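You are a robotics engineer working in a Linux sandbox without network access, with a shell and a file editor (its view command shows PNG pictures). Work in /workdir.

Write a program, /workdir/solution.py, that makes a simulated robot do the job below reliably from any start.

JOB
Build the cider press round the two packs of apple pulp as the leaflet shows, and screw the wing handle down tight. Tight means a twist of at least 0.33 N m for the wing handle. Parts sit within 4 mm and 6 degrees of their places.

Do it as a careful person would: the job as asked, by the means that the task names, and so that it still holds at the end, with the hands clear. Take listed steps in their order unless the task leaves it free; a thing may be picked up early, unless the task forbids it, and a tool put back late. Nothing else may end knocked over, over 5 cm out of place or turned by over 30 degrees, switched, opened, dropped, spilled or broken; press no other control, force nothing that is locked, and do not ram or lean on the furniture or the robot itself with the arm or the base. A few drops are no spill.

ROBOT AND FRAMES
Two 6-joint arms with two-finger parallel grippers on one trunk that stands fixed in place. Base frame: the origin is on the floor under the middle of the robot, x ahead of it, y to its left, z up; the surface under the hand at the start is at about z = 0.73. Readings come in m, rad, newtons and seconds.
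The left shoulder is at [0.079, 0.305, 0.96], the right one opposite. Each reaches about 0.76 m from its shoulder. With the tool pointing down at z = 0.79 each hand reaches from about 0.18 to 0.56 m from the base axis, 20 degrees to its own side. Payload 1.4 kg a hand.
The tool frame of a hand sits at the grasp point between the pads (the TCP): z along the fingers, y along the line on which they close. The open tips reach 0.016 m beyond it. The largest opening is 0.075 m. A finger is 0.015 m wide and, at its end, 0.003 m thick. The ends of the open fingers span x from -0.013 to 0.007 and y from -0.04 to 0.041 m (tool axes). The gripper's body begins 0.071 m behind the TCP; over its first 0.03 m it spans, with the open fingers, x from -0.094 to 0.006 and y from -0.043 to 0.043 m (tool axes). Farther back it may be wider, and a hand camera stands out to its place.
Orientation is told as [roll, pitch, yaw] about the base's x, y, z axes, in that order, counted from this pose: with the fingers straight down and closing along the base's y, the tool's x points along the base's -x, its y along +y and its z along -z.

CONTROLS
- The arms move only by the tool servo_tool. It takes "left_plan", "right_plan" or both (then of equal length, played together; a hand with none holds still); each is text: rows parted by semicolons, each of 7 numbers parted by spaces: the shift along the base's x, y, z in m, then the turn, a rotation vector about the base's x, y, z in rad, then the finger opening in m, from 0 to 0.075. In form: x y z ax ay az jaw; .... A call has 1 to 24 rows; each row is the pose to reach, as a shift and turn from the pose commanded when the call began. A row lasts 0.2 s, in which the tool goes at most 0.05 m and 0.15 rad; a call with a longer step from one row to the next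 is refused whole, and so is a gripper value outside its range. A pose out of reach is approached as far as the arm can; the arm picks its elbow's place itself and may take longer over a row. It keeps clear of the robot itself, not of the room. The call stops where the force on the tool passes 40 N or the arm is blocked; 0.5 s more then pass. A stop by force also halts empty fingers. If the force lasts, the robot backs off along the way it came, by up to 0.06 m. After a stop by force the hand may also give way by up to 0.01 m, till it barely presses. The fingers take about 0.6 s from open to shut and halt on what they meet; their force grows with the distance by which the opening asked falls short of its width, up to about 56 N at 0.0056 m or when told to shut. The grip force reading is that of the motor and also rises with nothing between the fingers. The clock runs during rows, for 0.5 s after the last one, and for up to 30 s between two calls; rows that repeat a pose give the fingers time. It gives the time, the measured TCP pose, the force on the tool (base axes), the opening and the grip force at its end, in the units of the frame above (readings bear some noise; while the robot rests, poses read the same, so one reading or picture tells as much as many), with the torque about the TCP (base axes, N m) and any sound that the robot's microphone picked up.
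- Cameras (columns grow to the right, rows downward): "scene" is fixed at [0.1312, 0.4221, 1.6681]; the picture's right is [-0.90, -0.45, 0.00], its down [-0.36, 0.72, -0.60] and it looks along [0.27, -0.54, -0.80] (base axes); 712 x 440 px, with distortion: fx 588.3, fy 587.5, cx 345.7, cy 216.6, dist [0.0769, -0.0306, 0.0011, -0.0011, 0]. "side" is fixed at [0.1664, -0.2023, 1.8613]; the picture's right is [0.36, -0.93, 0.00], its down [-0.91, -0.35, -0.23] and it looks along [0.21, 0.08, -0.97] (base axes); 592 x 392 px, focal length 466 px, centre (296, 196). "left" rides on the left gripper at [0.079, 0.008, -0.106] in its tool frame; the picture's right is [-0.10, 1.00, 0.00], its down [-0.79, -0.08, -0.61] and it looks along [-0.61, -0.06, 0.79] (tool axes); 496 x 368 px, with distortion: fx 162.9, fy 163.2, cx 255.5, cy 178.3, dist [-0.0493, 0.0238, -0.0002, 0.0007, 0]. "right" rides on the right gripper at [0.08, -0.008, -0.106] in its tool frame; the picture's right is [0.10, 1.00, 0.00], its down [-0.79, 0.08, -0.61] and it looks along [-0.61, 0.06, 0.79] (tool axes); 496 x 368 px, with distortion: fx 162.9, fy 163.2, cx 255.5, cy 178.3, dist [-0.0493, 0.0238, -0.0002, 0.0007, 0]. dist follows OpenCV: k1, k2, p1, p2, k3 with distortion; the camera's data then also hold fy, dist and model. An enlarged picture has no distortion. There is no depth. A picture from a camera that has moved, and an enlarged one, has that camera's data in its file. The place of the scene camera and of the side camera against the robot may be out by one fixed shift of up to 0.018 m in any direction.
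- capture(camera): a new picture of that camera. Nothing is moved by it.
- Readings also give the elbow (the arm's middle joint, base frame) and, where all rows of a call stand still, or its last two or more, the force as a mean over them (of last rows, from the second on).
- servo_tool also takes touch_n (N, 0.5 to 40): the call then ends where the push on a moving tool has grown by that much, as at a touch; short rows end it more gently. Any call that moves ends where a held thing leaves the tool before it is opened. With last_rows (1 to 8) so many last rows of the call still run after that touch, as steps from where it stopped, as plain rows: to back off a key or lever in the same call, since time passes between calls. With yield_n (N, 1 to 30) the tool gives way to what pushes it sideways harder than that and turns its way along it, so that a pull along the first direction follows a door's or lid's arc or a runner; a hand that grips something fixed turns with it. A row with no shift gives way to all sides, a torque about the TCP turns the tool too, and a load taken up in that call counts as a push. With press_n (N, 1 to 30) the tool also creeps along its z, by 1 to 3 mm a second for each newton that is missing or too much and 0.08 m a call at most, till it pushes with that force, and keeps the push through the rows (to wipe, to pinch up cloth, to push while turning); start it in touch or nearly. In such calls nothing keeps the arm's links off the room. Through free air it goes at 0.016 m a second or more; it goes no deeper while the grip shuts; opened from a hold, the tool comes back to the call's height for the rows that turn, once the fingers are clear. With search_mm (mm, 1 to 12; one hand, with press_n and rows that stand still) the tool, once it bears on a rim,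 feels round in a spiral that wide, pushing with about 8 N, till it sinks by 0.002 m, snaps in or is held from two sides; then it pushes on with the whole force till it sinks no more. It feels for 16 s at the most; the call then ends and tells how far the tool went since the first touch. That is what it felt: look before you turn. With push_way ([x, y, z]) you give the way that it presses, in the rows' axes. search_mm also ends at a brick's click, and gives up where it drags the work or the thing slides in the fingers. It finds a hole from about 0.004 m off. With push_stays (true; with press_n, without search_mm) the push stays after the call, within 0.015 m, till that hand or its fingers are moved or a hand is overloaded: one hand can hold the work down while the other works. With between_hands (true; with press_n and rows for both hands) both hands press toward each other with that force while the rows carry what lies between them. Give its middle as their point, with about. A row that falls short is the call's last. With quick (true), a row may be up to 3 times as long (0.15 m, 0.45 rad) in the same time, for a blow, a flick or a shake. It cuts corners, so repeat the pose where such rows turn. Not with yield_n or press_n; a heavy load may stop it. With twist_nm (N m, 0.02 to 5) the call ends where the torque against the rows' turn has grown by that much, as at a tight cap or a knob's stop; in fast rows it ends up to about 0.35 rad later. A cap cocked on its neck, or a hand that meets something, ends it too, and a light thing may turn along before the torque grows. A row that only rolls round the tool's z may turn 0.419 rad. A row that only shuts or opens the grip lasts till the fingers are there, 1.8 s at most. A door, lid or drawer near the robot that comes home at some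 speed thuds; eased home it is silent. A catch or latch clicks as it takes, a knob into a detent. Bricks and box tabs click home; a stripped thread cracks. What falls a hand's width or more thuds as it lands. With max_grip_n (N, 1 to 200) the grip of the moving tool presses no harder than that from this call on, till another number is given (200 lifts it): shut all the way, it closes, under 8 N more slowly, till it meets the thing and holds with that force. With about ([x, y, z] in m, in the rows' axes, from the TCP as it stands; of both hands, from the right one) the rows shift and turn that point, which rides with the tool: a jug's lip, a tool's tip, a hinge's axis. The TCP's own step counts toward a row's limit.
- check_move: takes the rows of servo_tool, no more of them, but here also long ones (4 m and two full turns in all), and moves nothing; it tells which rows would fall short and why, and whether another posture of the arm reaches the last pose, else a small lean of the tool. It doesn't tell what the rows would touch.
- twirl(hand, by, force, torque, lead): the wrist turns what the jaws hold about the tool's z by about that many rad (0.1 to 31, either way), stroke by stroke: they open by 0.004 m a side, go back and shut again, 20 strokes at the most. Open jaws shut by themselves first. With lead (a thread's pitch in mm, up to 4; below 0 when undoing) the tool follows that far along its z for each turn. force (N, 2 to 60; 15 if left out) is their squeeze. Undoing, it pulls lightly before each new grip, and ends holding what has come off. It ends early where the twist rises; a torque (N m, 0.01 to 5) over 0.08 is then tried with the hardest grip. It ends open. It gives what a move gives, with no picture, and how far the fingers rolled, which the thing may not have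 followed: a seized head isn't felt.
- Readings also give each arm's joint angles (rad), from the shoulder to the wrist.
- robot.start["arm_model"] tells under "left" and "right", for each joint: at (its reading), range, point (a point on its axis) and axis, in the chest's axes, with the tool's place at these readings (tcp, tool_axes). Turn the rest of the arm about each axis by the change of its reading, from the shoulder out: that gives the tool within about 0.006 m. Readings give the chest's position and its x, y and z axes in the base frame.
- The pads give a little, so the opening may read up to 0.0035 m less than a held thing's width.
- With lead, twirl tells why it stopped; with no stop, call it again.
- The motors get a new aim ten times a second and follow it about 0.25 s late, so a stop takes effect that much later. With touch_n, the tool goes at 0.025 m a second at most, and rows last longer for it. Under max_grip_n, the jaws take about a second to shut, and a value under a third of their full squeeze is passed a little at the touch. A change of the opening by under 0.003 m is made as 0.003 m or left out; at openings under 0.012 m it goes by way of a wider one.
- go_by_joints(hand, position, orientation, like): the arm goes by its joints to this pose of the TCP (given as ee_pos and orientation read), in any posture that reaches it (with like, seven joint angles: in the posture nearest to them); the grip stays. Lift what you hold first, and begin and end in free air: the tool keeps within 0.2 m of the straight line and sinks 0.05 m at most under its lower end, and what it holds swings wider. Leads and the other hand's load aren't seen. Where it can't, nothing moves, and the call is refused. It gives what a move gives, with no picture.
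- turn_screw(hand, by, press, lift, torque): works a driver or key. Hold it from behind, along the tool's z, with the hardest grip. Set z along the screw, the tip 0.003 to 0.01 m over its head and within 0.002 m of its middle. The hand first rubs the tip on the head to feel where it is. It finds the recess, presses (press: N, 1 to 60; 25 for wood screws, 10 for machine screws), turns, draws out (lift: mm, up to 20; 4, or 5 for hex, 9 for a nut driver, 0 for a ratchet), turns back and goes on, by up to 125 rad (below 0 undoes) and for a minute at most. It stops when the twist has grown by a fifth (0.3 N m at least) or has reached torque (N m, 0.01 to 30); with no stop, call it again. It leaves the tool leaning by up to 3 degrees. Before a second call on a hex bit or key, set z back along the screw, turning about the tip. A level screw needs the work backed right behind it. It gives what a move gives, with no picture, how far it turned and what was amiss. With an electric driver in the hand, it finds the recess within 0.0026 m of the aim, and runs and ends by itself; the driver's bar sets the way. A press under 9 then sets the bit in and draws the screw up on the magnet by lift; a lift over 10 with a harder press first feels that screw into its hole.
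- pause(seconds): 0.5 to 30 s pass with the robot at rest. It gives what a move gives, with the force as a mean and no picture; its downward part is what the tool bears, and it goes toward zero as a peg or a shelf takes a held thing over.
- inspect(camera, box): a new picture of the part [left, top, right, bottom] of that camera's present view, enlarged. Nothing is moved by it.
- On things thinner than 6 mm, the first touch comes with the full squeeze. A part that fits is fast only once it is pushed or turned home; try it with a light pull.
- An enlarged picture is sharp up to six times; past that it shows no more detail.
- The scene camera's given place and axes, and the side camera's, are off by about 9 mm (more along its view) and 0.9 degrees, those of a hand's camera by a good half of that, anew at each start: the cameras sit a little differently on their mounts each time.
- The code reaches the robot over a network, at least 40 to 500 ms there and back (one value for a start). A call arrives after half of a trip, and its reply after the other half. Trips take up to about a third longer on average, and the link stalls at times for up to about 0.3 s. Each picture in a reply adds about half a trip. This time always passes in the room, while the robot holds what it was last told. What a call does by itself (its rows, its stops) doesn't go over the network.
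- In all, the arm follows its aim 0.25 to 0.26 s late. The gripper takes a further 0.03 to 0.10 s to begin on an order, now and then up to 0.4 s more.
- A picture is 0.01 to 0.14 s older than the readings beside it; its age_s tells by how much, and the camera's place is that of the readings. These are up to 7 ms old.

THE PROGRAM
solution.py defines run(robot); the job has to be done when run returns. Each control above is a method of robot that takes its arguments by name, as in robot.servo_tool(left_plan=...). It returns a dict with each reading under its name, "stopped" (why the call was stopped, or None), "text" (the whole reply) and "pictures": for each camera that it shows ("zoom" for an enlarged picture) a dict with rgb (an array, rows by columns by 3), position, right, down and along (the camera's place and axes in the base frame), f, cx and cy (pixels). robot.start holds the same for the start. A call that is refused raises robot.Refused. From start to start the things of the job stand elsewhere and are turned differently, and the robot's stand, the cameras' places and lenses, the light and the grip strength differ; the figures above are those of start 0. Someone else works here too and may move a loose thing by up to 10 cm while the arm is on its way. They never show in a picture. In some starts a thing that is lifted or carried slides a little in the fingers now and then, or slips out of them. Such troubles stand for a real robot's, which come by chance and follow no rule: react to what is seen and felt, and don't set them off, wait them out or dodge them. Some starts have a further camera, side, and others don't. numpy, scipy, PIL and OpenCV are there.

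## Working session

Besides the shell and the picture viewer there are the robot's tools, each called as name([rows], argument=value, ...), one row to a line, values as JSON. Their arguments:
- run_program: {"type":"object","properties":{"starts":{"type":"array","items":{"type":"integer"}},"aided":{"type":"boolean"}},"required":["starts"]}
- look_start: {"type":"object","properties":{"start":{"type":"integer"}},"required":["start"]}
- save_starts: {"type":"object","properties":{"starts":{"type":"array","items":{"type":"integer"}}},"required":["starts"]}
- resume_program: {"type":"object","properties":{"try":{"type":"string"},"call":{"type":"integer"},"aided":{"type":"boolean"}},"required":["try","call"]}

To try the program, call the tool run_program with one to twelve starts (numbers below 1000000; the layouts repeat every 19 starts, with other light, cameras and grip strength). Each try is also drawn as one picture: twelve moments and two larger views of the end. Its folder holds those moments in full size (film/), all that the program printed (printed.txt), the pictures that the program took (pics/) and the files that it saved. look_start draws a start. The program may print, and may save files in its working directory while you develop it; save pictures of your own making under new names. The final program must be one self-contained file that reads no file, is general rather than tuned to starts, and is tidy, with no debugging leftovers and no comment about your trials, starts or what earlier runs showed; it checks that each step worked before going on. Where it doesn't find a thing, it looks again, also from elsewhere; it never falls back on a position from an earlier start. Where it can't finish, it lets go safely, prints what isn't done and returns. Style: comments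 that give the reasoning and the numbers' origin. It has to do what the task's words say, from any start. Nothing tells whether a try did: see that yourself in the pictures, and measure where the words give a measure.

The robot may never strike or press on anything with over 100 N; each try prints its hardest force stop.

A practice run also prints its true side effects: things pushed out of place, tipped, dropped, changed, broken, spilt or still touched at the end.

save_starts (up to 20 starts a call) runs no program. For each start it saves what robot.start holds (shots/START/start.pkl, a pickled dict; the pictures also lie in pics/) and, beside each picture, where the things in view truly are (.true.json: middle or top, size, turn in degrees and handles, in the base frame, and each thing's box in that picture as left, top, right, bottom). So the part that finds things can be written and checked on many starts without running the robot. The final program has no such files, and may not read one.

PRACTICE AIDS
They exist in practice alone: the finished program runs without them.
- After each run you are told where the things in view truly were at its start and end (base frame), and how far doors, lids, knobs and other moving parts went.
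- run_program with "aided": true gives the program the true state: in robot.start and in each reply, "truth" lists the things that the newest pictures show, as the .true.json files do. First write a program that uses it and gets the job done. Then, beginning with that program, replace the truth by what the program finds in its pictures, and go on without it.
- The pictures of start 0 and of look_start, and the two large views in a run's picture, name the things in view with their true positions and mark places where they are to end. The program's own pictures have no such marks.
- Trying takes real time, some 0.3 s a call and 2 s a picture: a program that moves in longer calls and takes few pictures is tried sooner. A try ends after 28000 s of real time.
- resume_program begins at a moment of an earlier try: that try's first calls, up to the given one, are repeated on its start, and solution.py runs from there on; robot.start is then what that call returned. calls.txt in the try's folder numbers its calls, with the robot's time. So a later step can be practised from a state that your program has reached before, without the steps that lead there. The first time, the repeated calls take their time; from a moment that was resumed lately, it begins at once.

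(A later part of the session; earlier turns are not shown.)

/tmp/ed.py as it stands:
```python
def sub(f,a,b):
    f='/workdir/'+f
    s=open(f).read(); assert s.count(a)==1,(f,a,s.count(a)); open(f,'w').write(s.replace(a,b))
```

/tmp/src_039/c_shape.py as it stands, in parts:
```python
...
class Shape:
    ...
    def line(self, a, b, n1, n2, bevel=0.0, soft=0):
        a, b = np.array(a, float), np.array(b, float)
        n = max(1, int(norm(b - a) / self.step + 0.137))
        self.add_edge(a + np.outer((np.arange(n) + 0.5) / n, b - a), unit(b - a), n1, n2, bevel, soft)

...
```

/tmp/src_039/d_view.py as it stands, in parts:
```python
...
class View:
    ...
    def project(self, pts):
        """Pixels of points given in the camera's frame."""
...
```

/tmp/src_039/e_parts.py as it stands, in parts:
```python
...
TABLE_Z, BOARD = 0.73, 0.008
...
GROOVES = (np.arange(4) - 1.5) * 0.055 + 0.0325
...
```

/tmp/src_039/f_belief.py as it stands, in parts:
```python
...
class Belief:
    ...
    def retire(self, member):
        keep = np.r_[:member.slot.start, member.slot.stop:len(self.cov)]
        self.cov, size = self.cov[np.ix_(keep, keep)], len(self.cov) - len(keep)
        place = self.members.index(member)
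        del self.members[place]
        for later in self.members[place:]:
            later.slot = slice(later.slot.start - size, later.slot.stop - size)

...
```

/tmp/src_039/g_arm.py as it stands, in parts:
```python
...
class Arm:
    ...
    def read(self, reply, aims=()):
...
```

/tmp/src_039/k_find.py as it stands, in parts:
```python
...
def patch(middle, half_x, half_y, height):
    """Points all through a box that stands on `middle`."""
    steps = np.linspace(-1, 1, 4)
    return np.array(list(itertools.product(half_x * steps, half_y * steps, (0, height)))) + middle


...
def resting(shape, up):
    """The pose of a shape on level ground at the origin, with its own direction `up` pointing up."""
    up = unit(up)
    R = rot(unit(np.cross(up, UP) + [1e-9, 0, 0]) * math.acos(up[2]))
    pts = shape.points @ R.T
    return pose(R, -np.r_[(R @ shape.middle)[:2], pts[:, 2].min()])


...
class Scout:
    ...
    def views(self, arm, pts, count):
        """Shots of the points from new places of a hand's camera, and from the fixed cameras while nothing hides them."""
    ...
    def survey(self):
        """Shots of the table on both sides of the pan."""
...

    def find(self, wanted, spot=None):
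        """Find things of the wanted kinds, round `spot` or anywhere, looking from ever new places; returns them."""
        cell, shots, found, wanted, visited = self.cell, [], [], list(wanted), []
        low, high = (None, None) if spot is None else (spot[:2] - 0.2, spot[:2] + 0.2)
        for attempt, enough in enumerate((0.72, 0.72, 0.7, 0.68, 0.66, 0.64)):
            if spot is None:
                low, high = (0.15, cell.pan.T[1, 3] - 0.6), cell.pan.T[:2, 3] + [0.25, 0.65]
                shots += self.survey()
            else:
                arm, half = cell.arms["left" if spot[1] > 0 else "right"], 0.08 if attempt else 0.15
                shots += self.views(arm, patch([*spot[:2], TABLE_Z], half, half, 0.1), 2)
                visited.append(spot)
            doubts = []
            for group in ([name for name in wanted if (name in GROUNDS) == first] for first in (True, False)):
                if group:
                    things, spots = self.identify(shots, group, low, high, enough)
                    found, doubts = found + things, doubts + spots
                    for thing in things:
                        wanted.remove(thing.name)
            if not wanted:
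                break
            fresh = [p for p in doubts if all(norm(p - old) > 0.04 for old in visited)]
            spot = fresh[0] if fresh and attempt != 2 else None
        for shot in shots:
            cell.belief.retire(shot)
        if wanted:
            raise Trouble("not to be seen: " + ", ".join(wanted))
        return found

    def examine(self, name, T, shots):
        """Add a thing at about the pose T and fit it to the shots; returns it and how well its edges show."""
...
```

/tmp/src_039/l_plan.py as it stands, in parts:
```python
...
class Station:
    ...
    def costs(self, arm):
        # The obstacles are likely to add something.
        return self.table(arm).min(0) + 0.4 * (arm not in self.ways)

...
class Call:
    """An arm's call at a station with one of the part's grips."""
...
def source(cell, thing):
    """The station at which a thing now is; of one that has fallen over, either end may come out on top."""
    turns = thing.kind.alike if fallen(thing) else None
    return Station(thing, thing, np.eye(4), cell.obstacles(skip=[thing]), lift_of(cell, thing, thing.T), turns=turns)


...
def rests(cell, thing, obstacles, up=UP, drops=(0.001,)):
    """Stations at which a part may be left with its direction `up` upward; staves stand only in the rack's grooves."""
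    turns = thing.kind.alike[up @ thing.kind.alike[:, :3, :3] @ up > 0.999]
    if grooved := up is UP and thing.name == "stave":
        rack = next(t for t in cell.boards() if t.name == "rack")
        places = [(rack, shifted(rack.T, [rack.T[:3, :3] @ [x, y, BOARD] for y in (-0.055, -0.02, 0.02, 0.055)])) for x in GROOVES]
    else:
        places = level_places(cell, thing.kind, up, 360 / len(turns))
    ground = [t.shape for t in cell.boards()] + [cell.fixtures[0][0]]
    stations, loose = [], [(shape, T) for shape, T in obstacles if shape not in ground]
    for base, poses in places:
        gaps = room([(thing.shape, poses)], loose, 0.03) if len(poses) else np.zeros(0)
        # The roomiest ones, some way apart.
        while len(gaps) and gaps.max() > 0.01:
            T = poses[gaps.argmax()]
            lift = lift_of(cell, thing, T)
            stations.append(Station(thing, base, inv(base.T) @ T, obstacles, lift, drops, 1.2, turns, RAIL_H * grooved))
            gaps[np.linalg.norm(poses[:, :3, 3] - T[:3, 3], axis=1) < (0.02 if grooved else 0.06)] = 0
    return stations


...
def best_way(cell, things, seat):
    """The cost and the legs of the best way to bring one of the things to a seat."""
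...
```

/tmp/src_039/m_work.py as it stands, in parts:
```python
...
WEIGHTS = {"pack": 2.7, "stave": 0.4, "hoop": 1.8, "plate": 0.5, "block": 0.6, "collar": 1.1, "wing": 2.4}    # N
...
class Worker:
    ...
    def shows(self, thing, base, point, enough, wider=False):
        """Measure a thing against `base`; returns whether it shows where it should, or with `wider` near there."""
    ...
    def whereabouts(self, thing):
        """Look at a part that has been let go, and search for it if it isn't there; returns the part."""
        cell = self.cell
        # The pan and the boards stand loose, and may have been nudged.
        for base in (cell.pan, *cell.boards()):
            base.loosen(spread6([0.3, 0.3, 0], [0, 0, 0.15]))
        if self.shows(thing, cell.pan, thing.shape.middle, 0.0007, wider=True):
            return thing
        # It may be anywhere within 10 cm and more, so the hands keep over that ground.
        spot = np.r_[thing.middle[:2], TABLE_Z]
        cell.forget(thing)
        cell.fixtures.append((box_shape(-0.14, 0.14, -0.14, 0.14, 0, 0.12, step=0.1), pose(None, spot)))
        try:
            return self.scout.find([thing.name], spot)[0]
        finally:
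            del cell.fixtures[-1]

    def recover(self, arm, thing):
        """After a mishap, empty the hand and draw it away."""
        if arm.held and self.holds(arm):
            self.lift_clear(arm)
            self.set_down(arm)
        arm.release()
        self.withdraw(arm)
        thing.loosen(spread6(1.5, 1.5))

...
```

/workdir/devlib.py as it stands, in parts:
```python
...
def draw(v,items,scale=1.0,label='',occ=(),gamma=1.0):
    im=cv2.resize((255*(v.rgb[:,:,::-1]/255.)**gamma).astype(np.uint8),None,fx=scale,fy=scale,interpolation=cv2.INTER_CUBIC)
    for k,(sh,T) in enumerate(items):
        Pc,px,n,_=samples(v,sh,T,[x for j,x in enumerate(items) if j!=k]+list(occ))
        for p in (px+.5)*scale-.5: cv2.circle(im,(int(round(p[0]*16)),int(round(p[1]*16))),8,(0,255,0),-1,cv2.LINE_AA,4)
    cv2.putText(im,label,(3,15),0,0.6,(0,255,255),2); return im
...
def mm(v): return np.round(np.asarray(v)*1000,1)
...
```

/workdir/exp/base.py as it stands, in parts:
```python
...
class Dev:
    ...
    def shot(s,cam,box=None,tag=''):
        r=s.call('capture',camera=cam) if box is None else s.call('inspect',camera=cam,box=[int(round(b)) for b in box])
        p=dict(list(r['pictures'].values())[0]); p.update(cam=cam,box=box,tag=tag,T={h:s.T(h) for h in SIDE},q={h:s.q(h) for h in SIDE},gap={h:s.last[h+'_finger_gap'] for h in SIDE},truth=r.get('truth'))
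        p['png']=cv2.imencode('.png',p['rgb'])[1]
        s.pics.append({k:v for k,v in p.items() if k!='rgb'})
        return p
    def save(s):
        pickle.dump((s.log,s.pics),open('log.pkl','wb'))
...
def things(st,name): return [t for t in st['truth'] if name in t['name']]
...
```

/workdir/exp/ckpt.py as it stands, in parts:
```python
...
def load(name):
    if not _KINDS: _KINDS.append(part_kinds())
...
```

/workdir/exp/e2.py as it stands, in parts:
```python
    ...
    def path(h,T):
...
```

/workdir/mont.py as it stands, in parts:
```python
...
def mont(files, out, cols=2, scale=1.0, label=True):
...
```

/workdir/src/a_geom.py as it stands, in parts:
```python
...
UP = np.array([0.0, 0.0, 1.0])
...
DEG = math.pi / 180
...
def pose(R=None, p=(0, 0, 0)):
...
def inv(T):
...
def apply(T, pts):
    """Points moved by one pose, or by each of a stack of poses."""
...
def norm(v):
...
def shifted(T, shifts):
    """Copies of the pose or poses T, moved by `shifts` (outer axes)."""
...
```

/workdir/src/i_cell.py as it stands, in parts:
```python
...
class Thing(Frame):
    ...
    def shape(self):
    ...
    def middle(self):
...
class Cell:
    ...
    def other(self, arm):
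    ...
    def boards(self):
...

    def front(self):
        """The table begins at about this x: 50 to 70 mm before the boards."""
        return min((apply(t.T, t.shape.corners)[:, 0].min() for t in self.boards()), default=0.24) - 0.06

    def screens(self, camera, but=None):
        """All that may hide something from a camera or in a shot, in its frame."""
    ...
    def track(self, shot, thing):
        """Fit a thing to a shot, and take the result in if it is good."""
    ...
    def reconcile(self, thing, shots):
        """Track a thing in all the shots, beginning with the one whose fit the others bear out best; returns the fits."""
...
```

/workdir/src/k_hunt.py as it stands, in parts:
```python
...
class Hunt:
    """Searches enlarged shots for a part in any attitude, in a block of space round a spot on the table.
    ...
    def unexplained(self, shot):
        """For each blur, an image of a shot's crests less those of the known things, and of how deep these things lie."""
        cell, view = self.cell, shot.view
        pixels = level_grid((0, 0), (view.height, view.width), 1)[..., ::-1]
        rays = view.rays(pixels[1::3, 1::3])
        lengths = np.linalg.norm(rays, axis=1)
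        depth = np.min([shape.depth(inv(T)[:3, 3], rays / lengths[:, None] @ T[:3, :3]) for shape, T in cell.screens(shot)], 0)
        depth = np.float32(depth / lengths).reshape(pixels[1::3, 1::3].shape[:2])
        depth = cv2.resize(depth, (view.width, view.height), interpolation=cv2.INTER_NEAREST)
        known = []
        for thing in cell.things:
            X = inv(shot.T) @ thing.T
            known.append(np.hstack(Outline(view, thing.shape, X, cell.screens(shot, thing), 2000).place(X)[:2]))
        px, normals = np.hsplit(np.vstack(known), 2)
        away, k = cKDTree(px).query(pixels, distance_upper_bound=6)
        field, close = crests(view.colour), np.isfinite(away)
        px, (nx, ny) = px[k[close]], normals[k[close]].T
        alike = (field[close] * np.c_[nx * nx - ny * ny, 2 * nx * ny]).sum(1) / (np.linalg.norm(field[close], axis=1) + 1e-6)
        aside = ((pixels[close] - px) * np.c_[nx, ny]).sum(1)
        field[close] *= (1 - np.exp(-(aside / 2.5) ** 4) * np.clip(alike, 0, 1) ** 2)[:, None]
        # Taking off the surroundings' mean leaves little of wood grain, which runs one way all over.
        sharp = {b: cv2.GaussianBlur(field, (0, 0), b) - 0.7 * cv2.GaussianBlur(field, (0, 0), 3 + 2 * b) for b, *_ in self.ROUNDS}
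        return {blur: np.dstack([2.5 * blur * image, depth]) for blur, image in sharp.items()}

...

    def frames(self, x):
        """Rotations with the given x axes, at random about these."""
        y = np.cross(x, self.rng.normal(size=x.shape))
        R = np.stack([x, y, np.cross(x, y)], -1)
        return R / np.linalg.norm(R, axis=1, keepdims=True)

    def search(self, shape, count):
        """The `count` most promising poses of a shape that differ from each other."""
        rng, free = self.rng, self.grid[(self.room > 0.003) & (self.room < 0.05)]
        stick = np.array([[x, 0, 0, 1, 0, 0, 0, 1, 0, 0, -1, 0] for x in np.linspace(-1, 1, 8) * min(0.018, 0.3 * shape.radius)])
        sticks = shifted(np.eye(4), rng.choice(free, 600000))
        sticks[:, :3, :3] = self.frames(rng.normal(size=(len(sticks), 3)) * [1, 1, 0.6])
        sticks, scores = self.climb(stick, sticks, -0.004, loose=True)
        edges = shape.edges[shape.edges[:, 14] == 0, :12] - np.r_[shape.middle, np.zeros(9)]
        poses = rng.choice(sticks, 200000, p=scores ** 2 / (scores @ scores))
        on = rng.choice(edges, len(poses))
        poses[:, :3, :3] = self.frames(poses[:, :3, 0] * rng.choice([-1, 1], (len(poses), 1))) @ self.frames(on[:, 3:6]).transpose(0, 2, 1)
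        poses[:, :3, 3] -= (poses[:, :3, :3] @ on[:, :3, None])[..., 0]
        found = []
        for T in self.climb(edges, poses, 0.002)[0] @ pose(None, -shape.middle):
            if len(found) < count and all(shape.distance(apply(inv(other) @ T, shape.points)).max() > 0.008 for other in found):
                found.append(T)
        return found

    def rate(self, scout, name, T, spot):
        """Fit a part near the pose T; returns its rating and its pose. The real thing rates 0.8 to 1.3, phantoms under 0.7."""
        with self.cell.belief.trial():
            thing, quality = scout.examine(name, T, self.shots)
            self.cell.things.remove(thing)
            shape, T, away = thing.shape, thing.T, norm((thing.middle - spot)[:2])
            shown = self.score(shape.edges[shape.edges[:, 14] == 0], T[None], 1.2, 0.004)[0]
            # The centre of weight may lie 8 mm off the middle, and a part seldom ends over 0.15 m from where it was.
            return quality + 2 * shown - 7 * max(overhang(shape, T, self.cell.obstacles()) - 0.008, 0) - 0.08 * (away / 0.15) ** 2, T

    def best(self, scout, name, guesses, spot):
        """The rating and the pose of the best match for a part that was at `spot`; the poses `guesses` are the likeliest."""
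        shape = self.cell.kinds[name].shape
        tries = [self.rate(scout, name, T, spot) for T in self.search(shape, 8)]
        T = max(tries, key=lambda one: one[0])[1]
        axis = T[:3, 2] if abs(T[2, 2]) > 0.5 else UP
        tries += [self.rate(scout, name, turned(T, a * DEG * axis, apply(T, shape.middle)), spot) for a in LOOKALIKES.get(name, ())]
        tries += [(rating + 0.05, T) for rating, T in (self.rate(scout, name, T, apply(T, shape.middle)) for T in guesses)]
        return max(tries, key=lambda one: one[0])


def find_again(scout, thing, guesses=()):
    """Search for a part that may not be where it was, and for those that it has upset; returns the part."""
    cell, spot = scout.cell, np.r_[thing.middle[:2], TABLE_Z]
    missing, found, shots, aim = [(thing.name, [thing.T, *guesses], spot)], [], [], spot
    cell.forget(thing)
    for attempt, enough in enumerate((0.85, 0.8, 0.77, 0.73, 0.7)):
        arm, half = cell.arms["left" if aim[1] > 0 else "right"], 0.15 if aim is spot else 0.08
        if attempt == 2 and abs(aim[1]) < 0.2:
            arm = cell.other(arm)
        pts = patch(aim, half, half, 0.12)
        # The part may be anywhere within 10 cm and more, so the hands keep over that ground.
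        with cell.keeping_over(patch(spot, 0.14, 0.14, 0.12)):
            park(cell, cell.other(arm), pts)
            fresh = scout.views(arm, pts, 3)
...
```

```bash
cd /workdir; python3 - <<'EOF'
exec(open('/tmp/ed.py').read())
sub('src/k_hunt.py','(0.85, 0.8, 0.77, 0.73, 0.7)','(0.85, 0.75, 0.7, 0.66, 0.62)')
sub('src/k_hunt.py','The real thing rates 0.8 to 1.3, phantoms under 0.7.','The real thing rates 0.7 to 1.3, phantoms under 0.6.')
sub('src/k_find.py','''    def find(self, wanted, spot=None):
        """Find things of the wanted kinds, round `spot` or anywhere, looking from ever new places; returns them."""
        cell, shots, found, wanted, visited = self.cell, [], [], list(wanted), []
        low, high = (None, None) if spot is None else (spot[:2] - 0.2, spot[:2] + 0.2)
        for attempt, enough in enumerate((0.72, 0.72, 0.7, 0.68, 0.66, 0.64)):
            if spot is None:
                low, high = (0.15, cell.pan.T[1, 3] - 0.6), cell.pan.T[:2, 3] + [0.25, 0.65]
                shots += self.survey()
            else:
                arm, half = cell.arms["left" if spot[1] > 0 else "right"], 0.08 if attempt else 0.15
                shots += self.views(arm, patch([*spot[:2], TABLE_Z], half, half, 0.1), 2)
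                visited.append(spot)
''','''    def find(self, wanted):
        """Find things of the wanted kinds anywhere on the table, looking from ever new places; returns them."""
        cell, shots, found, wanted, visited, spot = self.cell, [], [], list(wanted), [], None
        low, high = (0.15, cell.pan.T[1, 3] - 0.6), cell.pan.T[:2, 3] + [0.25, 0.65]
        for attempt, enough in enumerate((0.72, 0.72, 0.7, 0.68, 0.66, 0.64)):
            if spot is None:
                shots += self.survey()
            else:
                shots += self.views(cell.arms["left" if spot[1] > 0 else "right"], patch([*spot[:2], TABLE_Z], 0.08, 0.08, 0.1), 2)
                visited.append(spot)
''')
s=open('src/m_work.py').read()
a=s.index('        if self.shows(thing, cell.pan, thing.shape.middle, 0.0007, wider=True):'); b=s.index('    def recover(')
s=s[:a]+'''        return thing if self.shows(thing, cell.pan, thing.shape.middle, 0.0007, wider=True) else find_again(self.scout, thing)

'''+s[b:]
open('src/m_work.py','w').write(s)
EOF
cat > /tmp/mkfall.py <<'EOF'
# checkpoints with the fallen part known
import sys,time; sys.path.insert(0,'/workdir')
from devlib import *
for name in sys.argv[1:]:
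    w,shots,wanted,spot,steps=load('drops/039_start%s.pkl'%name); c=w.cell; del c.fixtures[3:]
    for s in shots:
        for m in [c.pan]+c.boards(): c.track(s,m)
    sh=c.kinds[wanted[0]].shape; m=np.r_[apply(spot,sh.middle)[:2],TABLE_Z]
    r,T=Hunt(c,shots,m).best(w.scout,wanted[0],[spot],m)
    th=w.scout.examine(wanted[0],T,shots)[0]
    for s in shots: c.belief.retire(s)
    save('drops/fell_%s.pkl'%name.rsplit('_',1)[0],(w,steps,th),c); print(name,'%.2f'%r,mm(th.middle),np.round(th.T[2,:3],2),'len dir',np.round(th.T[:3,2],2),flush=True)
EOF
(python3 /tmp/mkfall.py 1_168_2 2_181_2 3_656_2 3_512_2 2_487_2 2_290_1 2_666_1 > /tmp/a.log 2>&1 & python3 /tmp/mkfall.py 5_623_2 3_1223_2 5_281_1 5_452_1 5_312_1 1_1103_2 1_2617_2 2_351_2 > /tmp/b.log 2>&1; wait); cat /tmp/a.log /tmp/b.log; cat src/b_kin.py; sed -n 1,60p src/j_route.py
```

```text
1_168_2 0.48 [662.1  66.8 751.8] [-0.68  0.73  0.  ] len dir [ 0. -1.  0.]
2_181_2 0.99 [426.2 -72.  781.5] [ 1.    0.08 -0.03] len dir [-0.06  1.   -0.03]
3_656_2 1.18 [503.6 496.9 755.3] [ 0.01 -1.    0.09] len dir [ 0.08 -0.99  0.09]
3_512_2 0.39 [320.4 312.9 757.5] [-0.   -1.   -0.01] len dir [-0.01 -1.   -0.01]
2_487_2 1.03 [518.5 126.3 786.8] [ 0.72 -0.01  0.7 ] len dir [0.71 0.06 0.7 ]
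2_290_1 1.02 [511.7 158.7 796.1] [-0. -0. -1.] len dir [-0. -0. -1.]
2_666_1 1.00 [595.8 138.1 765.4] [-1.   -0.02  0.  ] len dir [-0.37  0.93  0.  ]
5_623_2 1.21 [ 551.7 -159.5  776.6] [ 0.13 -0.22  0.97] len dir [ 0.11 -0.22  0.97]
3_1223_2 1.01 [588.7 -56.5 775.2] [-0.34 -0.12  0.93] len dir [ 0.27 -0.24  0.93]
5_281_1 1.17 [373.6 364.6 743.6] [-1.    0.01 -0.  ] len dir [-1.    0.09 -0.  ]
5_452_1 1.17 [511.5 140.8 739.2] [-1.   -0.06 -0.06] len dir [-0.76 -0.64 -0.06]
5_312_1 1.04 [495.  262.8 795.9] [-0. -0. -1.] len dir [-0.  0. -1.]
1_1103_2 1.16 [352.  233.7 759.5] [ 0. -1. -0.] len dir [ 0.1  1.  -0. ]
1_2617_2 1.18 [347.6 129.8 755.4] [-0.03  1.   -0.09] len dir [-0.33 -0.94 -0.09]
2_351_2 1.14 [519.7 127.2 786.9] [0.74 0.01 0.68] len dir [0.73 0.09 0.68]


# ---------------------------------------------------------------- kinematics
# Link lengths from robot.start["arm_model"], turned back to the posture with an
# upright upper arm and the tool straight down. Joint angles are counted from
# that posture and have the same sense on both arms: swivel, shoulder, elbow,
# wrist pitch, wrist yaw, roll.
SWIVEL_X, SWIVEL_Y, SHOULDER_OUT, SHOULDER_Z = 0.06, 0.3, 0.02, 0.96
UPPER, FORE, FORE_UP = 0.264, 0.245, 0.06
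WRIST, TOOL_LEN, TOOL_OFF = 0.074, 0.1663, 0.044
FORE_LEN, FORE_ANGLE = math.hypot(FORE, FORE_UP), math.atan2(FORE_UP, FORE)
Q_LOW = np.array([-2.58, -1.535, -1.32, -3.106, -1.535, -2.059])
Q_HIGH = np.array([2.58, 2.059, 1.483, -0.035, 1.535, 2.059])
JOINT_AXES = [2, 1, 1, 1, 0, 2]
LINKS = [(SHOULDER_OUT, 0, 0), (0, 0, UPPER), (FORE, 0, FORE_UP), (0, 0, -WRIST), (0, 0, 0), (-TOOL_OFF, 0, -TOOL_LEN)]
SIDE = {"left": 1, "right": -1}


def joints_of(hand, reading):
    s, h = SIDE[hand], math.pi / 2
    a = reading
    return np.array([-s * a[0], a[1], a[3] - h, a[4] - h, s * (a[5] - h), s * a[6]])


def links(hand, q):
    """Frames [..., 7, 4, 4] of the six joints, each after its turn, and of the tool."""
    q = np.asarray(q, float)
    T = pose(None, [SWIVEL_X, SIDE[hand] * SWIVEL_Y, SHOULDER_Z])
    frames = []
    for n, (k, link) in enumerate(zip(JOINT_AXES, LINKS)):
        i, j = (k + 1) % 3, (k + 2) % 3
        turn = np.tile(np.eye(4), q.shape[:-1] + (1, 1))
        turn[..., i, i] = turn[..., j, j] = np.cos(q[..., n])
        turn[..., j, i], turn[..., i, j] = np.sin(q[..., n]), -np.sin(q[..., n])
        frames.append(T @ turn)
        T = frames[-1] @ pose(None, link)
    return np.stack(frames + [T @ pose(TOOL_DOWN)], -3)


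def fk(hand, q):
    return links(hand, q)[..., 6, :, :]


def joint_twists(hand, q):
    """The twist (base frame, about its origin) of the tool for a unit turn of each joint, as columns."""
    frames = links(hand, q)
    axes = frames[np.arange(6), :3, JOINT_AXES]
    return np.c_[np.cross(frames[:6, :3, 3], axes), axes].T


def ik(hand, T, bias=np.zeros(6)):
    """Joint angles (elbow up) for tool poses T[..., 4, 4], and the reserve of each.

    The reserve is the smallest distance to a joint's limit or to the stretched
    elbow, in rad; it is negative for a pose out of reach. The limits hold for
    the motors' readings, which are short of the true angles by `bias`.
    """
    x, z, p = T[..., :3, 0], T[..., :3, 2], T[..., :3, 3]
    w = p - TOOL_OFF * x - TOOL_LEN * z
    dx, dy = w[..., 0] - SWIVEL_X, w[..., 1] - SIDE[hand] * SWIVEL_Y
    swivel = np.arctan2(dy, dx)
    c, s = np.cos(swivel), np.sin(swivel)
    zu, zv = c * z[..., 0] + s * z[..., 1], c * z[..., 1] - s * z[..., 0]
    pitch = np.arctan2(-zu, -z[..., 2])
    yaw = np.arcsin(np.clip(zv, -1, 1))
    u = np.hypot(dx, dy) - SHOULDER_OUT + WRIST * np.sin(pitch)
    h = w[..., 2] - SHOULDER_Z + WRIST * np.cos(pitch)
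    span = np.hypot(u, h)
    bend = np.arccos(np.clip((span ** 2 - UPPER ** 2 - FORE_LEN ** 2) / (2 * UPPER * FORE_LEN), -1, 1))
    shoulder = np.arctan2(u, h) - np.arctan2(FORE_LEN * np.sin(bend), UPPER + FORE_LEN * np.cos(bend))
    elbow = bend - (math.pi / 2 - FORE_ANGLE)
    xu, xv = c * x[..., 0] + s * x[..., 1], c * x[..., 1] - s * x[..., 0]
    ahead = np.cos(pitch) * xu - np.sin(pitch) * x[..., 2]
    above = np.sin(pitch) * xu + np.cos(pitch) * x[..., 2]
    roll = np.arctan2(-(np.cos(yaw) * xv + np.sin(yaw) * above), -ahead)
    q = np.stack([swivel, shoulder, elbow, pitch - shoulder - elbow, yaw, roll], -1)
    reserve = np.minimum(q - bias - Q_LOW, Q_HIGH - q + bias).min(-1)
    reserve = np.minimum(reserve, bend - bias[2] - 0.25 - 10 * np.maximum(span - UPPER - FORE_LEN, 0))
    # With the wrist near the swivel's axis the joints wander.
    return q, np.minimum(reserve, 4 * (np.hypot(dx, dy) - 0.09))
# ------------------------------------------------------------ moving the arms
LEVERS = np.array([0.5, 0.5, 0.4, 0.28, 0.22, 0.14])    # how far the hand moves, at most, for a rad of each joint


def route(cell, arm, goal, margin=0.014):
    """A path of joint angles to `goal` that keeps `margin` from everything, or what its ends allow; None if none is found.

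    It is the shortest way over a roadmap whose legs are only checked when they are wanted.
    """
    obstacles, rng = cell.obstacles(arm), np.random.default_rng(2)

    def gaps(q):
        return arm.room(q, arm.opening, obstacles, margin + 0.001, arm.held and (arm.held.shape, arm.held.local))

    def length(i, j):
        return norm((nodes[i] - nodes[j]) * LEVERS)

    def clear(i, j):
        s = np.linspace(0, 1, 2 + int(length(i, j) / 0.008))
        need = np.full(len(s), margin)
        for end, k, away in ((0, i, s), (1, j, 1 - s)):
            if k == end:
                # The gap has to grow from what it is at the ends, and the faster while things seem to overlap.
                least, way = end_gaps[end] - 0.0015, away * length(i, j)
                need = np.minimum(need, np.maximum(least + 4 * margin * way, np.minimum(0, least + 0.25 * way)))
        q = nodes[i] + np.outer(s, nodes[j] - nodes[i])
        return all((gaps(q[k::3]) >= need[k::3]).all() for k in range(min(3, len(s))))

    nodes = [arm.q, goal]
    end_gaps, checked = gaps(np.array(nodes)), {}
    lifted = np.array([shifted(arm.tool_at(q), shift) for q in nodes for shift in
                       [(-back, 0, up) for up in (0.02, 0.05, 0.085, 0.125) for back in (0, 0.04)]])
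    q, reserve = arm.solve(lifted)
    nodes += list(q[reserve > 0.02])
    for scatter in (0.0, 0.15, 0.3, 0.5, 0.5):
        if scatter:
            pairs = np.array(nodes)[rng.integers(len(nodes), size=(2, 60))]
            q = pairs[0] + rng.random((60, 1)) * (pairs[1] - pairs[0]) + scatter * rng.normal(size=(60, 6))
            q = q[arm.solve(arm.tool_at(q))[1] > 0.1]
            q = q[np.abs(arm.solve(arm.tool_at(q))[0] - q).max(1) < 1e-6]
            nodes += list(q[gaps(q) >= margin][:20]) if len(q) else []
        for _ in range(80):
            queue, reached, path = [(0.0, [0])], set(), None
            while queue and path is None:
                cost, way = heapq.heappop(queue)
                if way[-1] == 1:
                    path = way
                elif way[-1] not in reached:
                    reached.add(way[-1])
                    for k in set(range(len(nodes))) - reached:
                        if checked.get((way[-1], k), True):
                            heapq.heappush(queue, (cost + length(way[-1], k) + 0.01, way + [k]))
            if path is None:
                break
            for leg in zip(path, path[1:]):
                if leg not in checked:
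                    checked[leg] = clear(*leg)
                if not checked[leg]:
                    break
            else:
```

```bash
cd /workdir; cat > /tmp/h4.py <<'EOF'
import sys,time; sys.path.insert(0,'/workdir')
from devlib import *
TRUE={'1_168':[424.2,292.8,759.1],'3_512':[395.5,313.3,759.4],'2_181':[426.2,-71.9,781.5],'3_656':[502.7,497.2,755.3],'1_1103':[352,233.7,759.5],'2_487':[518.5,126.2,786.8],'5_452':[511.3,140.8,739.3],'5_623':[551.6,-159.5,776.6],'3_1223':[588.7,-56.4,775.1]}
_climb=Hunt.climb; LAST={}
def climb(self,e,p,slack,loose=False):
    r=_climb(self,e,p,slack,loose); LAST[loose]=r; return r
Hunt.climb=climb
for name in sys.argv[1:]:
    w,shots,wanted,spot,steps=load('drops/039_start%s.pkl'%name); c=w.cell; del c.fixtures[3:]
    for s in shots:
        for m in [c.pan]+c.boards(): c.track(s,m)
    sh=c.kinds[wanted[0]].shape; m=np.r_[apply(spot,sh.middle)[:2],TABLE_Z]; tr=np.array(TRUE[name.rsplit('_',1)[0]])/1000
    for o in [t for t in c.things if t.name in WEIGHTS and not t.fitted and norm((t.middle-m)[:2])<0.17]: c.reconcile(o,shots)
    H=Hunt(c,shots,m); out=[]; t=time.time()
    for seed in range(int(os.environ.get('N',4))):
        H.rng=np.random.default_rng(seed); F=H.search(sh,8)
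        d=[norm(apply(T,sh.middle)-tr) for T in F]; st,sc=LAST[True]
        out.append('rank %s d%.0f s%.2f/%.2f nst %d/%d'%(int(np.argmin(d)),1000*min(d),LAST[False][1][0],LAST[False][1][-1],(np.linalg.norm(st[:,:3,3]-tr,axis=1)<0.06).sum(),(np.linalg.norm(st[:,:2,3]-c.things[1].middle[:2],axis=1)<0.2).sum()))
    print(name,len(shots),'%.0fs'%((time.time()-t)/len(out)),' | '.join(out),flush=True)
    ims=[]
    for s in shots[:4]:
        im=draw(s.view,[(sh,inv(s.T)@F[0])],496/s.view.width)
        for a,b in s.view.project(apply(inv(s.T)@st,[[-.018,0,0],[.018,0,0]]))*496/s.view.width: cv2.line(im,tuple(map(int,a)),tuple(map(int,b)),(255,0,255),1)
        ims.append(im)
    mont(ims,'/tmp/h_%s.png'%name,2,1)
EOF
(python3 /tmp/h4.py 1_168_2 1_168_1 1_1103_1 > /tmp/a.log 2>&1 & python3 /tmp/h4.py 3_512_2 3_512_1 2_181_1 > /tmp/b.log 2>&1; wait); cat /tmp/a.log /tmp/b.log
```

```text
1_168_2 8 18s rank 7 d297 s0.09/0.06 nst 50/65 | rank 7 d297 s0.10/0.06 nst 53/85 | rank 7 d313 s0.09/0.06 nst 52/93 | rank 2 d2 s0.09/0.06 nst 58/90
1_168_1 4 10s rank 7 d295 s0.12/0.07 nst 43/34 | rank 5 d297 s0.12/0.07 nst 44/44 | rank 6 d289 s0.12/0.07 nst 46/41 | rank 3 d297 s0.12/0.08 nst 50/42
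1_1103_1 4 9s rank 2 d0 s0.27/0.10 nst 49/0 | rank 2 d1 s0.27/0.10 nst 59/0 | rank 2 d1 s0.27/0.10 nst 48/0 | rank 2 d1 s0.27/0.10 nst 52/0
3_512_2 8 18s rank 1 d1 s0.10/0.06 nst 49/0 | rank 0 d1 s0.13/0.06 nst 40/0 | rank 0 d1 s0.13/0.06 nst 43/0 | rank 0 d1 s0.13/0.06 nst 48/0
3_512_1 4 8s rank 3 d4 s0.11/0.06 nst 87/0 | rank 5 d3 s0.10/0.06 nst 94/0 | rank 0 d1 s0.12/0.06 nst 85/0 | rank 0 d3 s0.11/0.06 nst 90/0
2_181_1 4 10s rank 0 d1 s0.21/0.08 nst 75/9 | rank 0 d1 s0.23/0.08 nst 81/14 | rank 0 d1 s0.22/0.08 nst 83/7 | rank 4 d1 s0.21/0.08 nst 78/15
```

```bash
cd /workdir; ls src; wc -l src/k_hunt.py; grep -n "find_again\|keeping_over" src/*.py
```

```text
a_geom.py
b_kin.py
c_shape.py
d_view.py
e_parts.py
f_belief.py
g_arm.py
h_sight.py
i_cell.py
j_route.py
k_find.py
k_hunt.py
l_plan.py
l_tip.py
m_work.py
n_wing.py
z_job.py
193 src/k_hunt.py
src/i_cell.py:43:    def keeping_over(self, pts):
src/k_hunt.py:157:def find_again(scout, thing, guesses=()):
src/k_hunt.py:168:        with cell.keeping_over(patch(spot, 0.14, 0.14, 0.12)):
src/m_work.py:224:        return thing if self.shows(thing, cell.pan, thing.shape.middle, 0.0007, wider=True) else find_again(self.scout, thing)
```

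View /tmp/h_1_168_2.png

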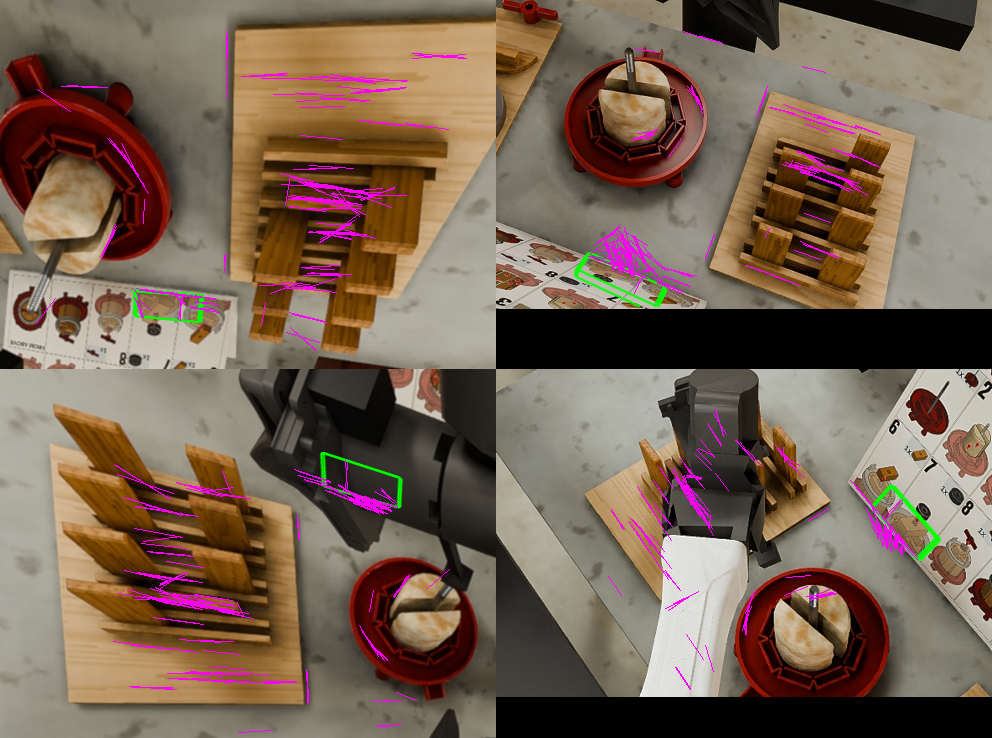

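```bash
cd /workdir; python3 - <<'EOF'
exec(open('/tmp/ed.py').read())
sub('src/k_hunt.py','''        depth = np.min([shape.depth(inv(T)[:3, 3], rays / lengths[:, None] @ T[:3, :3]) for shape, T in cell.screens(shot)], 0)
        depth = np.float32(depth / lengths).reshape(pixels[1::3, 1::3].shape[:2])
''','''        # The leaflet is full of edges, so nothing is sought before it.
        depth = np.min([np.where((d := shape.depth(inv(T)[:3, 3], rays / lengths[:, None] @ T[:3, :3])) < 9, d * (shape is not leaflet), 9)
                        for shape, T in cell.screens(shot)], 0)
        depth = np.float32(depth / lengths).reshape(pixels[1::3, 1::3].shape[:2])
''')
sub('src/k_hunt.py','''        cell, view = self.cell, shot.view
''','''        cell, view, leaflet = self.cell, shot.view, self.cell.kinds["leaflet"].shape
''')
sub('src/k_hunt.py','''    def frames(self, x):
        """Rotations with the given x axes, at random about these."""
        y = np.cross(x, self.rng.normal(size=x.shape))
        R = np.stack([x, y, np.cross(x, y)], -1)
        return R / np.linalg.norm(R, axis=1, keepdims=True)
''','''    def frames(self, x, z):
        """Rotations with the given x axes, and with their z axes as near to `z` as may be."""
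        y = np.cross(z + 0.01 * self.rng.normal(size=x.shape), x)
        R = np.stack([x, y, np.cross(x, y)], -1)
        return R / np.linalg.norm(R, axis=1, keepdims=True)
''')
sub('src/k_hunt.py','self.frames(rng.normal(size=(len(sticks), 3)) * [1, 1, 0.6])','self.frames(rng.normal(size=(len(sticks), 3)) * [1, 1, 0.6], UP)')
sub('src/k_hunt.py','''        on = rng.choice(edges, len(poses))
        poses[:, :3, :3] = self.frames(poses[:, :3, 0] * rng.choice([-1, 1], (len(poses), 1))) @ self.frames(on[:, 3:6]).transpose(0, 2, 1)
''','''        on, along = rng.choice(edges, len(poses)), poses[:, :3, 0] * rng.choice([-1, 1], (len(poses), 1))
        # Most parts come to lie with one of their axes up, and many of them level.
        ups = np.where(rng.random((len(poses), 1)) < 0.5, rng.choice(np.r_[np.eye(3), -np.eye(3)], len(poses)), rng.normal(size=along.shape))
        along[:, 2] *= (np.abs(along[:, 2]) > 0.25) | (rng.random(len(poses)) < 0.5)
        poses[:, :3, :3] = self.frames(along, UP) @ self.frames(on[:, 3:6], ups).transpose(0, 2, 1)
''')
EOF
(python3 /tmp/h4.py 1_168_2 1_168_1 2_487_1 3_1223_1 > /tmp/a.log 2>&1 & python3 /tmp/h4.py 3_512_2 3_512_1 2_181_1 3_656_1 > /tmp/b.log 2>&1; wait); cat /tmp/a.log /tmp/b.log
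```

```text
1_168_2 8 18s rank 0 d1 s0.10/0.03 nst 59/0 | rank 0 d2 s0.10/0.03 nst 71/0 | rank 0 d3 s0.10/0.03 nst 60/0 | rank 0 d1 s0.10/0.04 nst 71/0
1_168_1 4 10s rank 1 d13 s0.09/0.05 nst 55/0 | rank 0 d291 s0.11/0.06 nst 48/0 | rank 1 d6 s0.09/0.05 nst 53/0 | rank 0 d6 s0.09/0.05 nst 51/0
2_487_1 3 8s rank 0 d1 s0.24/0.11 nst 36/37 | rank 0 d1 s0.24/0.11 nst 39/46 | rank 0 d1 s0.24/0.11 nst 40/34 | rank 0 d1 s0.24/0.11 nst 40/26
3_1223_1 4 10s rank 7 d1 s0.19/0.08 nst 23/150 | rank 0 d1 s0.21/0.08 nst 18/149 | rank 2 d1 s0.20/0.08 nst 26/143 | rank 3 d1 s0.19/0.08 nst 17/150
3_512_2 8 16s rank 0 d0 s0.14/0.06 nst 47/0 | rank 0 d1 s0.13/0.06 nst 43/0 | rank 1 d3 s0.10/0.06 nst 42/0 | rank 0 d2 s0.11/0.06 nst 47/0
3_512_1 4 10s rank 0 d1 s0.12/0.06 nst 87/0 | rank 0 d1 s0.13/0.06 nst 92/0 | rank 0 d3 s0.10/0.06 nst 79/0 | rank 3 d27 s0.09/0.06 nst 89/0
2_181_1 4 10s rank 0 d1 s0.23/0.08 nst 66/42 | rank 1 d1 s0.20/0.08 nst 69/57 | rank 3 d1 s0.22/0.08 nst 67/57 | rank 0 d0 s0.22/0.08 nst 78/66
3_656_1 4 10s rank 0 d1 s0.29/0.09 nst 181/0 | rank 0 d3 s0.28/0.08 nst 186/0 | rank 0 d1 s0.28/0.09 nst 178/0 | rank 0 d3 s0.27/0.09 nst 177/0
```

```bash
cd /workdir; python3 - <<'EOF'
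exec(open('/tmp/ed.py').read())
sub('src/k_hunt.py','''    def search(self, shape, count):
        """The `count` most promising poses of a shape that differ from each other."""
        rng, free = self.rng, self.grid[(self.room > 0.003) & (self.room < 0.05)]
''','''    def search(self, name, count):
        """The `count` most promising poses of a part that differ from each other."""
        rng, shape, free = self.rng, self.cell.kinds[name].shape, self.grid[(self.room > 0.003) & (self.room < 0.05)]
''')
sub('src/k_hunt.py','''        found = []
        for T in self.climb(''','''        if name == "stave":
            # In a groove, standing or on edge, little of it shows between the others.
            places = [[x, y, BOARD] for x in GROOVES for y in np.arange(-0.09, 0.09, 0.002)]
            grooved = [self.cell.rack().T @ shifted(resting(shape, up), places) @ pose(None, shape.middle) for up in (UP, (0, 1, 0))]
            poses = np.vstack([poses, *grooved])
        found = []
        for T in self.climb(''')
sub('src/k_hunt.py','for T in self.search(shape, 8)]','for T in self.search(name, 8)]')
sub('src/i_cell.py','''    def front(self):''','''    def rack(self):
        return next(t for t in self.things if t.name == "rack")

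    def front(self):''')
sub('src/l_plan.py','''        rack = next(t for t in cell.boards() if t.name == "rack")
''','''        rack = cell.rack()
''')
EOF
sed -i 's/F=H.search(sh,8)/F=H.search(wanted[0],8)/' /tmp/h4.py
(N=3 python3 /tmp/h4.py 1_168_2 1_168_1  > /tmp/a.log 2>&1; python3 /tmp/mkfall.py 1_168_2 >> /tmp/a.log 2>&1) & (N=3 python3 /tmp/h4.py 3_512_2 3_512_1 > /tmp/b.log 2>&1; python3 /tmp/mkfall.py 3_512_2 >> /tmp/b.log 2>&1); wait; cat /tmp/a.log /tmp/b.log
cat > /tmp/q2.py <<'EOF'
import sys,time,glob; sys.path.insert(0,'/workdir')
from devlib import *
def desc(st,arm,g):
    c=Call(st,arm,g); T=c.T@c.grip
    return '%s e%d az%d c%.1f'%(np.round(T[:2,3],2),math.asin(min(1,-T[2,2]))/DEG,math.atan2(T[1,2],T[0,2])/DEG,c.cost)
def chain(c,things,seat):
    t=time.time(); cost,legs=best_way(c,things,seat)
    return '%.0fs cost %.1f '%(time.time()-t,cost)+' || '.join('%s w%d: %s > %s'%(arm.hand[0],1000*a.widths[g],desc(a,arm,g),desc(b,arm,g)) for a,b,arm,g in legs)
if __name__=='__main__':
  for n in sys.argv[1:]:
    w,steps,th=load('drops/fell_%s.pkl'%n); c=w.cell
    s=source(c,th)
    for arm in c.arms.values(): s.examine(arm)
    print(n,th.name,mm(th.middle),np.round(th.T[2,:3],2),'grips',[int(np.isfinite(s.costs(a)).sum()) for a in c.arms.values()],'lift',mm(s.lift),chain(c,[th],steps[0][0]),flush=True)
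EOF
(python3 /tmp/q2.py 1_168 2_181 3_656 3_512 2_487 2_666 > /tmp/a.log 2>&1 & python3 /tmp/q2.py 5_623 3_1223 5_281 5_452 1_1103 1_2617 > /tmp/b.log 2>&1; wait); cat /tmp/a.log /tmp/b.log
```

```text
1_168_2 8 17s rank 0 d1 s0.10/0.03 nst 59/0 | rank 0 d2 s0.09/0.03 nst 71/0 | rank 0 d3 s0.10/0.03 nst 60/0
1_168_1 4 10s rank 1 d14 s0.09/0.05 nst 55/0 | rank 0 d291 s0.11/0.06 nst 48/0 | rank 1 d6 s0.09/0.05 nst 53/0
1_168_2 0.73 [424.  293.2 759.4] [-0.01 -1.    0.  ] len dir [0.04 1.   0.  ]
3_512_2 8 17s rank 0 d1 s0.13/0.06 nst 47/0 | rank 1 d2 s0.10/0.06 nst 43/0 | rank 0 d0 s0.14/0.06 nst 42/0
3_512_1 4 11s rank 0 d1 s0.12/0.06 nst 87/0 | rank 7 d27 s0.10/0.06 nst 92/0 | rank 0 d2 s0.11/0.06 nst 79/0
3_512_2 0.92 [395.6 313.2 759.3] [0.01 1.   0.  ] len dir [0.01 1.   0.  ]
1_168 stave [424.  293.2 759.4] [-0.01 -1.    0.  ] grips [0, 0] lift [ 0.  0. 40.] 3s cost inf 
2_181 stave [426.2 -72.  781.5] [ 1.    0.08 -0.03] grips [50, 59] lift [ 0.  0. 40.] 14s cost 4.3 r w42: [ 0.42 -0.02] e79 az-59 c0.3 > [0.45 0.14] e7 az4 c1.4 || r w11: [0.46 0.14] e14 az94 c1.4 > [ 0.48 -0.07] e15 az17 c0.1
3_656 stave [503.6 496.9 755.3] [ 0.01 -1.    0.09] grips [127, 0] lift [ 0.  0. 40.] 9s cost 4.3 l w11: [0.5 0.5] e50 az95 c0.1 > [0.4  0.38] e44 az-90 c1.5 || l w11: [0.4  0.36] e45 az89 c1.3 > [0.42 0.02] e45 az-60 c0.4
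3_512 stave [395.6 313.2 759.3] [0.01 1.   0.  ] grips [46, 0] lift [ 0.  0. 40.] 5s cost 3.6 l w11: [0.4  0.26] e74 az91 c1.1 > [ 0.5  -0.02] e15 az29 c1.2
2_487 stave [518.5 126.3 786.8] [ 0.72 -0.01  0.7 ] grips [126, 46] lift [ 0.  0. 40.] 10s cost 3.6 l w42: [0.55 0.13] e68 az6 c0.0 > [0.45 0.14] e22 az4 c1.3 || l w11: [0.46 0.15] e22 az-85 c1.3 > [ 0.47 -0.18] e22 az-27 c0.2
2_666 stave [595.8 138.1 765.4] [-1.   -0.02  0.  ] grips [33, 0] lift [ 0.  0. 40.] 34s cost 5.4 l w42: [0.61 0.11] e45 az-67 c0.0 > [ 0.37 -0.07] e45 az-60 c1.4 || r w42: [ 0.33 -0.01] e60 az-60 c1.6 > [ 0.43 -0.15] e30 az17 c0.1
5_623 hoop [ 551.7 -159.5  776.6] [ 0.13 -0.22  0.97] grips [0, 11] lift [ 0.  0. 25.] 0s cost 0.9 r w5: [ 0.54 -0.23] e43 az7 c0.6 > [ 0.45 -0.06] e37 az-11 c0.3
3_1223 hoop [588.7 -56.5 775.2] [-0.34 -0.12  0.93] grips [0, 0] lift [ 0.  0. 25.] 6s cost inf 
5_281 stave [373.6 364.6 743.6] [-1.    0.01 -0.  ] grips [46, 0] lift [ 0.  0. 40.] 30s cost inf 
5_452 stave [511.5 140.8 739.2] [-1.   -0.06 -0.06] grips [0, 0] lift [ 0.  0. 40.] 3s cost inf 
1_1103 stave [352.  233.7 759.5] [ 0. -1. -0.] grips [194, 28] lift [ 0.  0. 40.] 3s cost 0.6 l w11: [0.35 0.18] e82 az84 c0.0 > [ 0.42 -0.06] e7 az-12 c0.2
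1_2617 stave [347.6 129.8 755.4] [-0.03  1.   -0.09] grips [216, 70] lift [ 0.  0. 40.] 6s cost 0.7 l w11: [0.36 0.18] e72 az-114 c0.0 > [0.48 0.04] e22 az-57 c0.3
```

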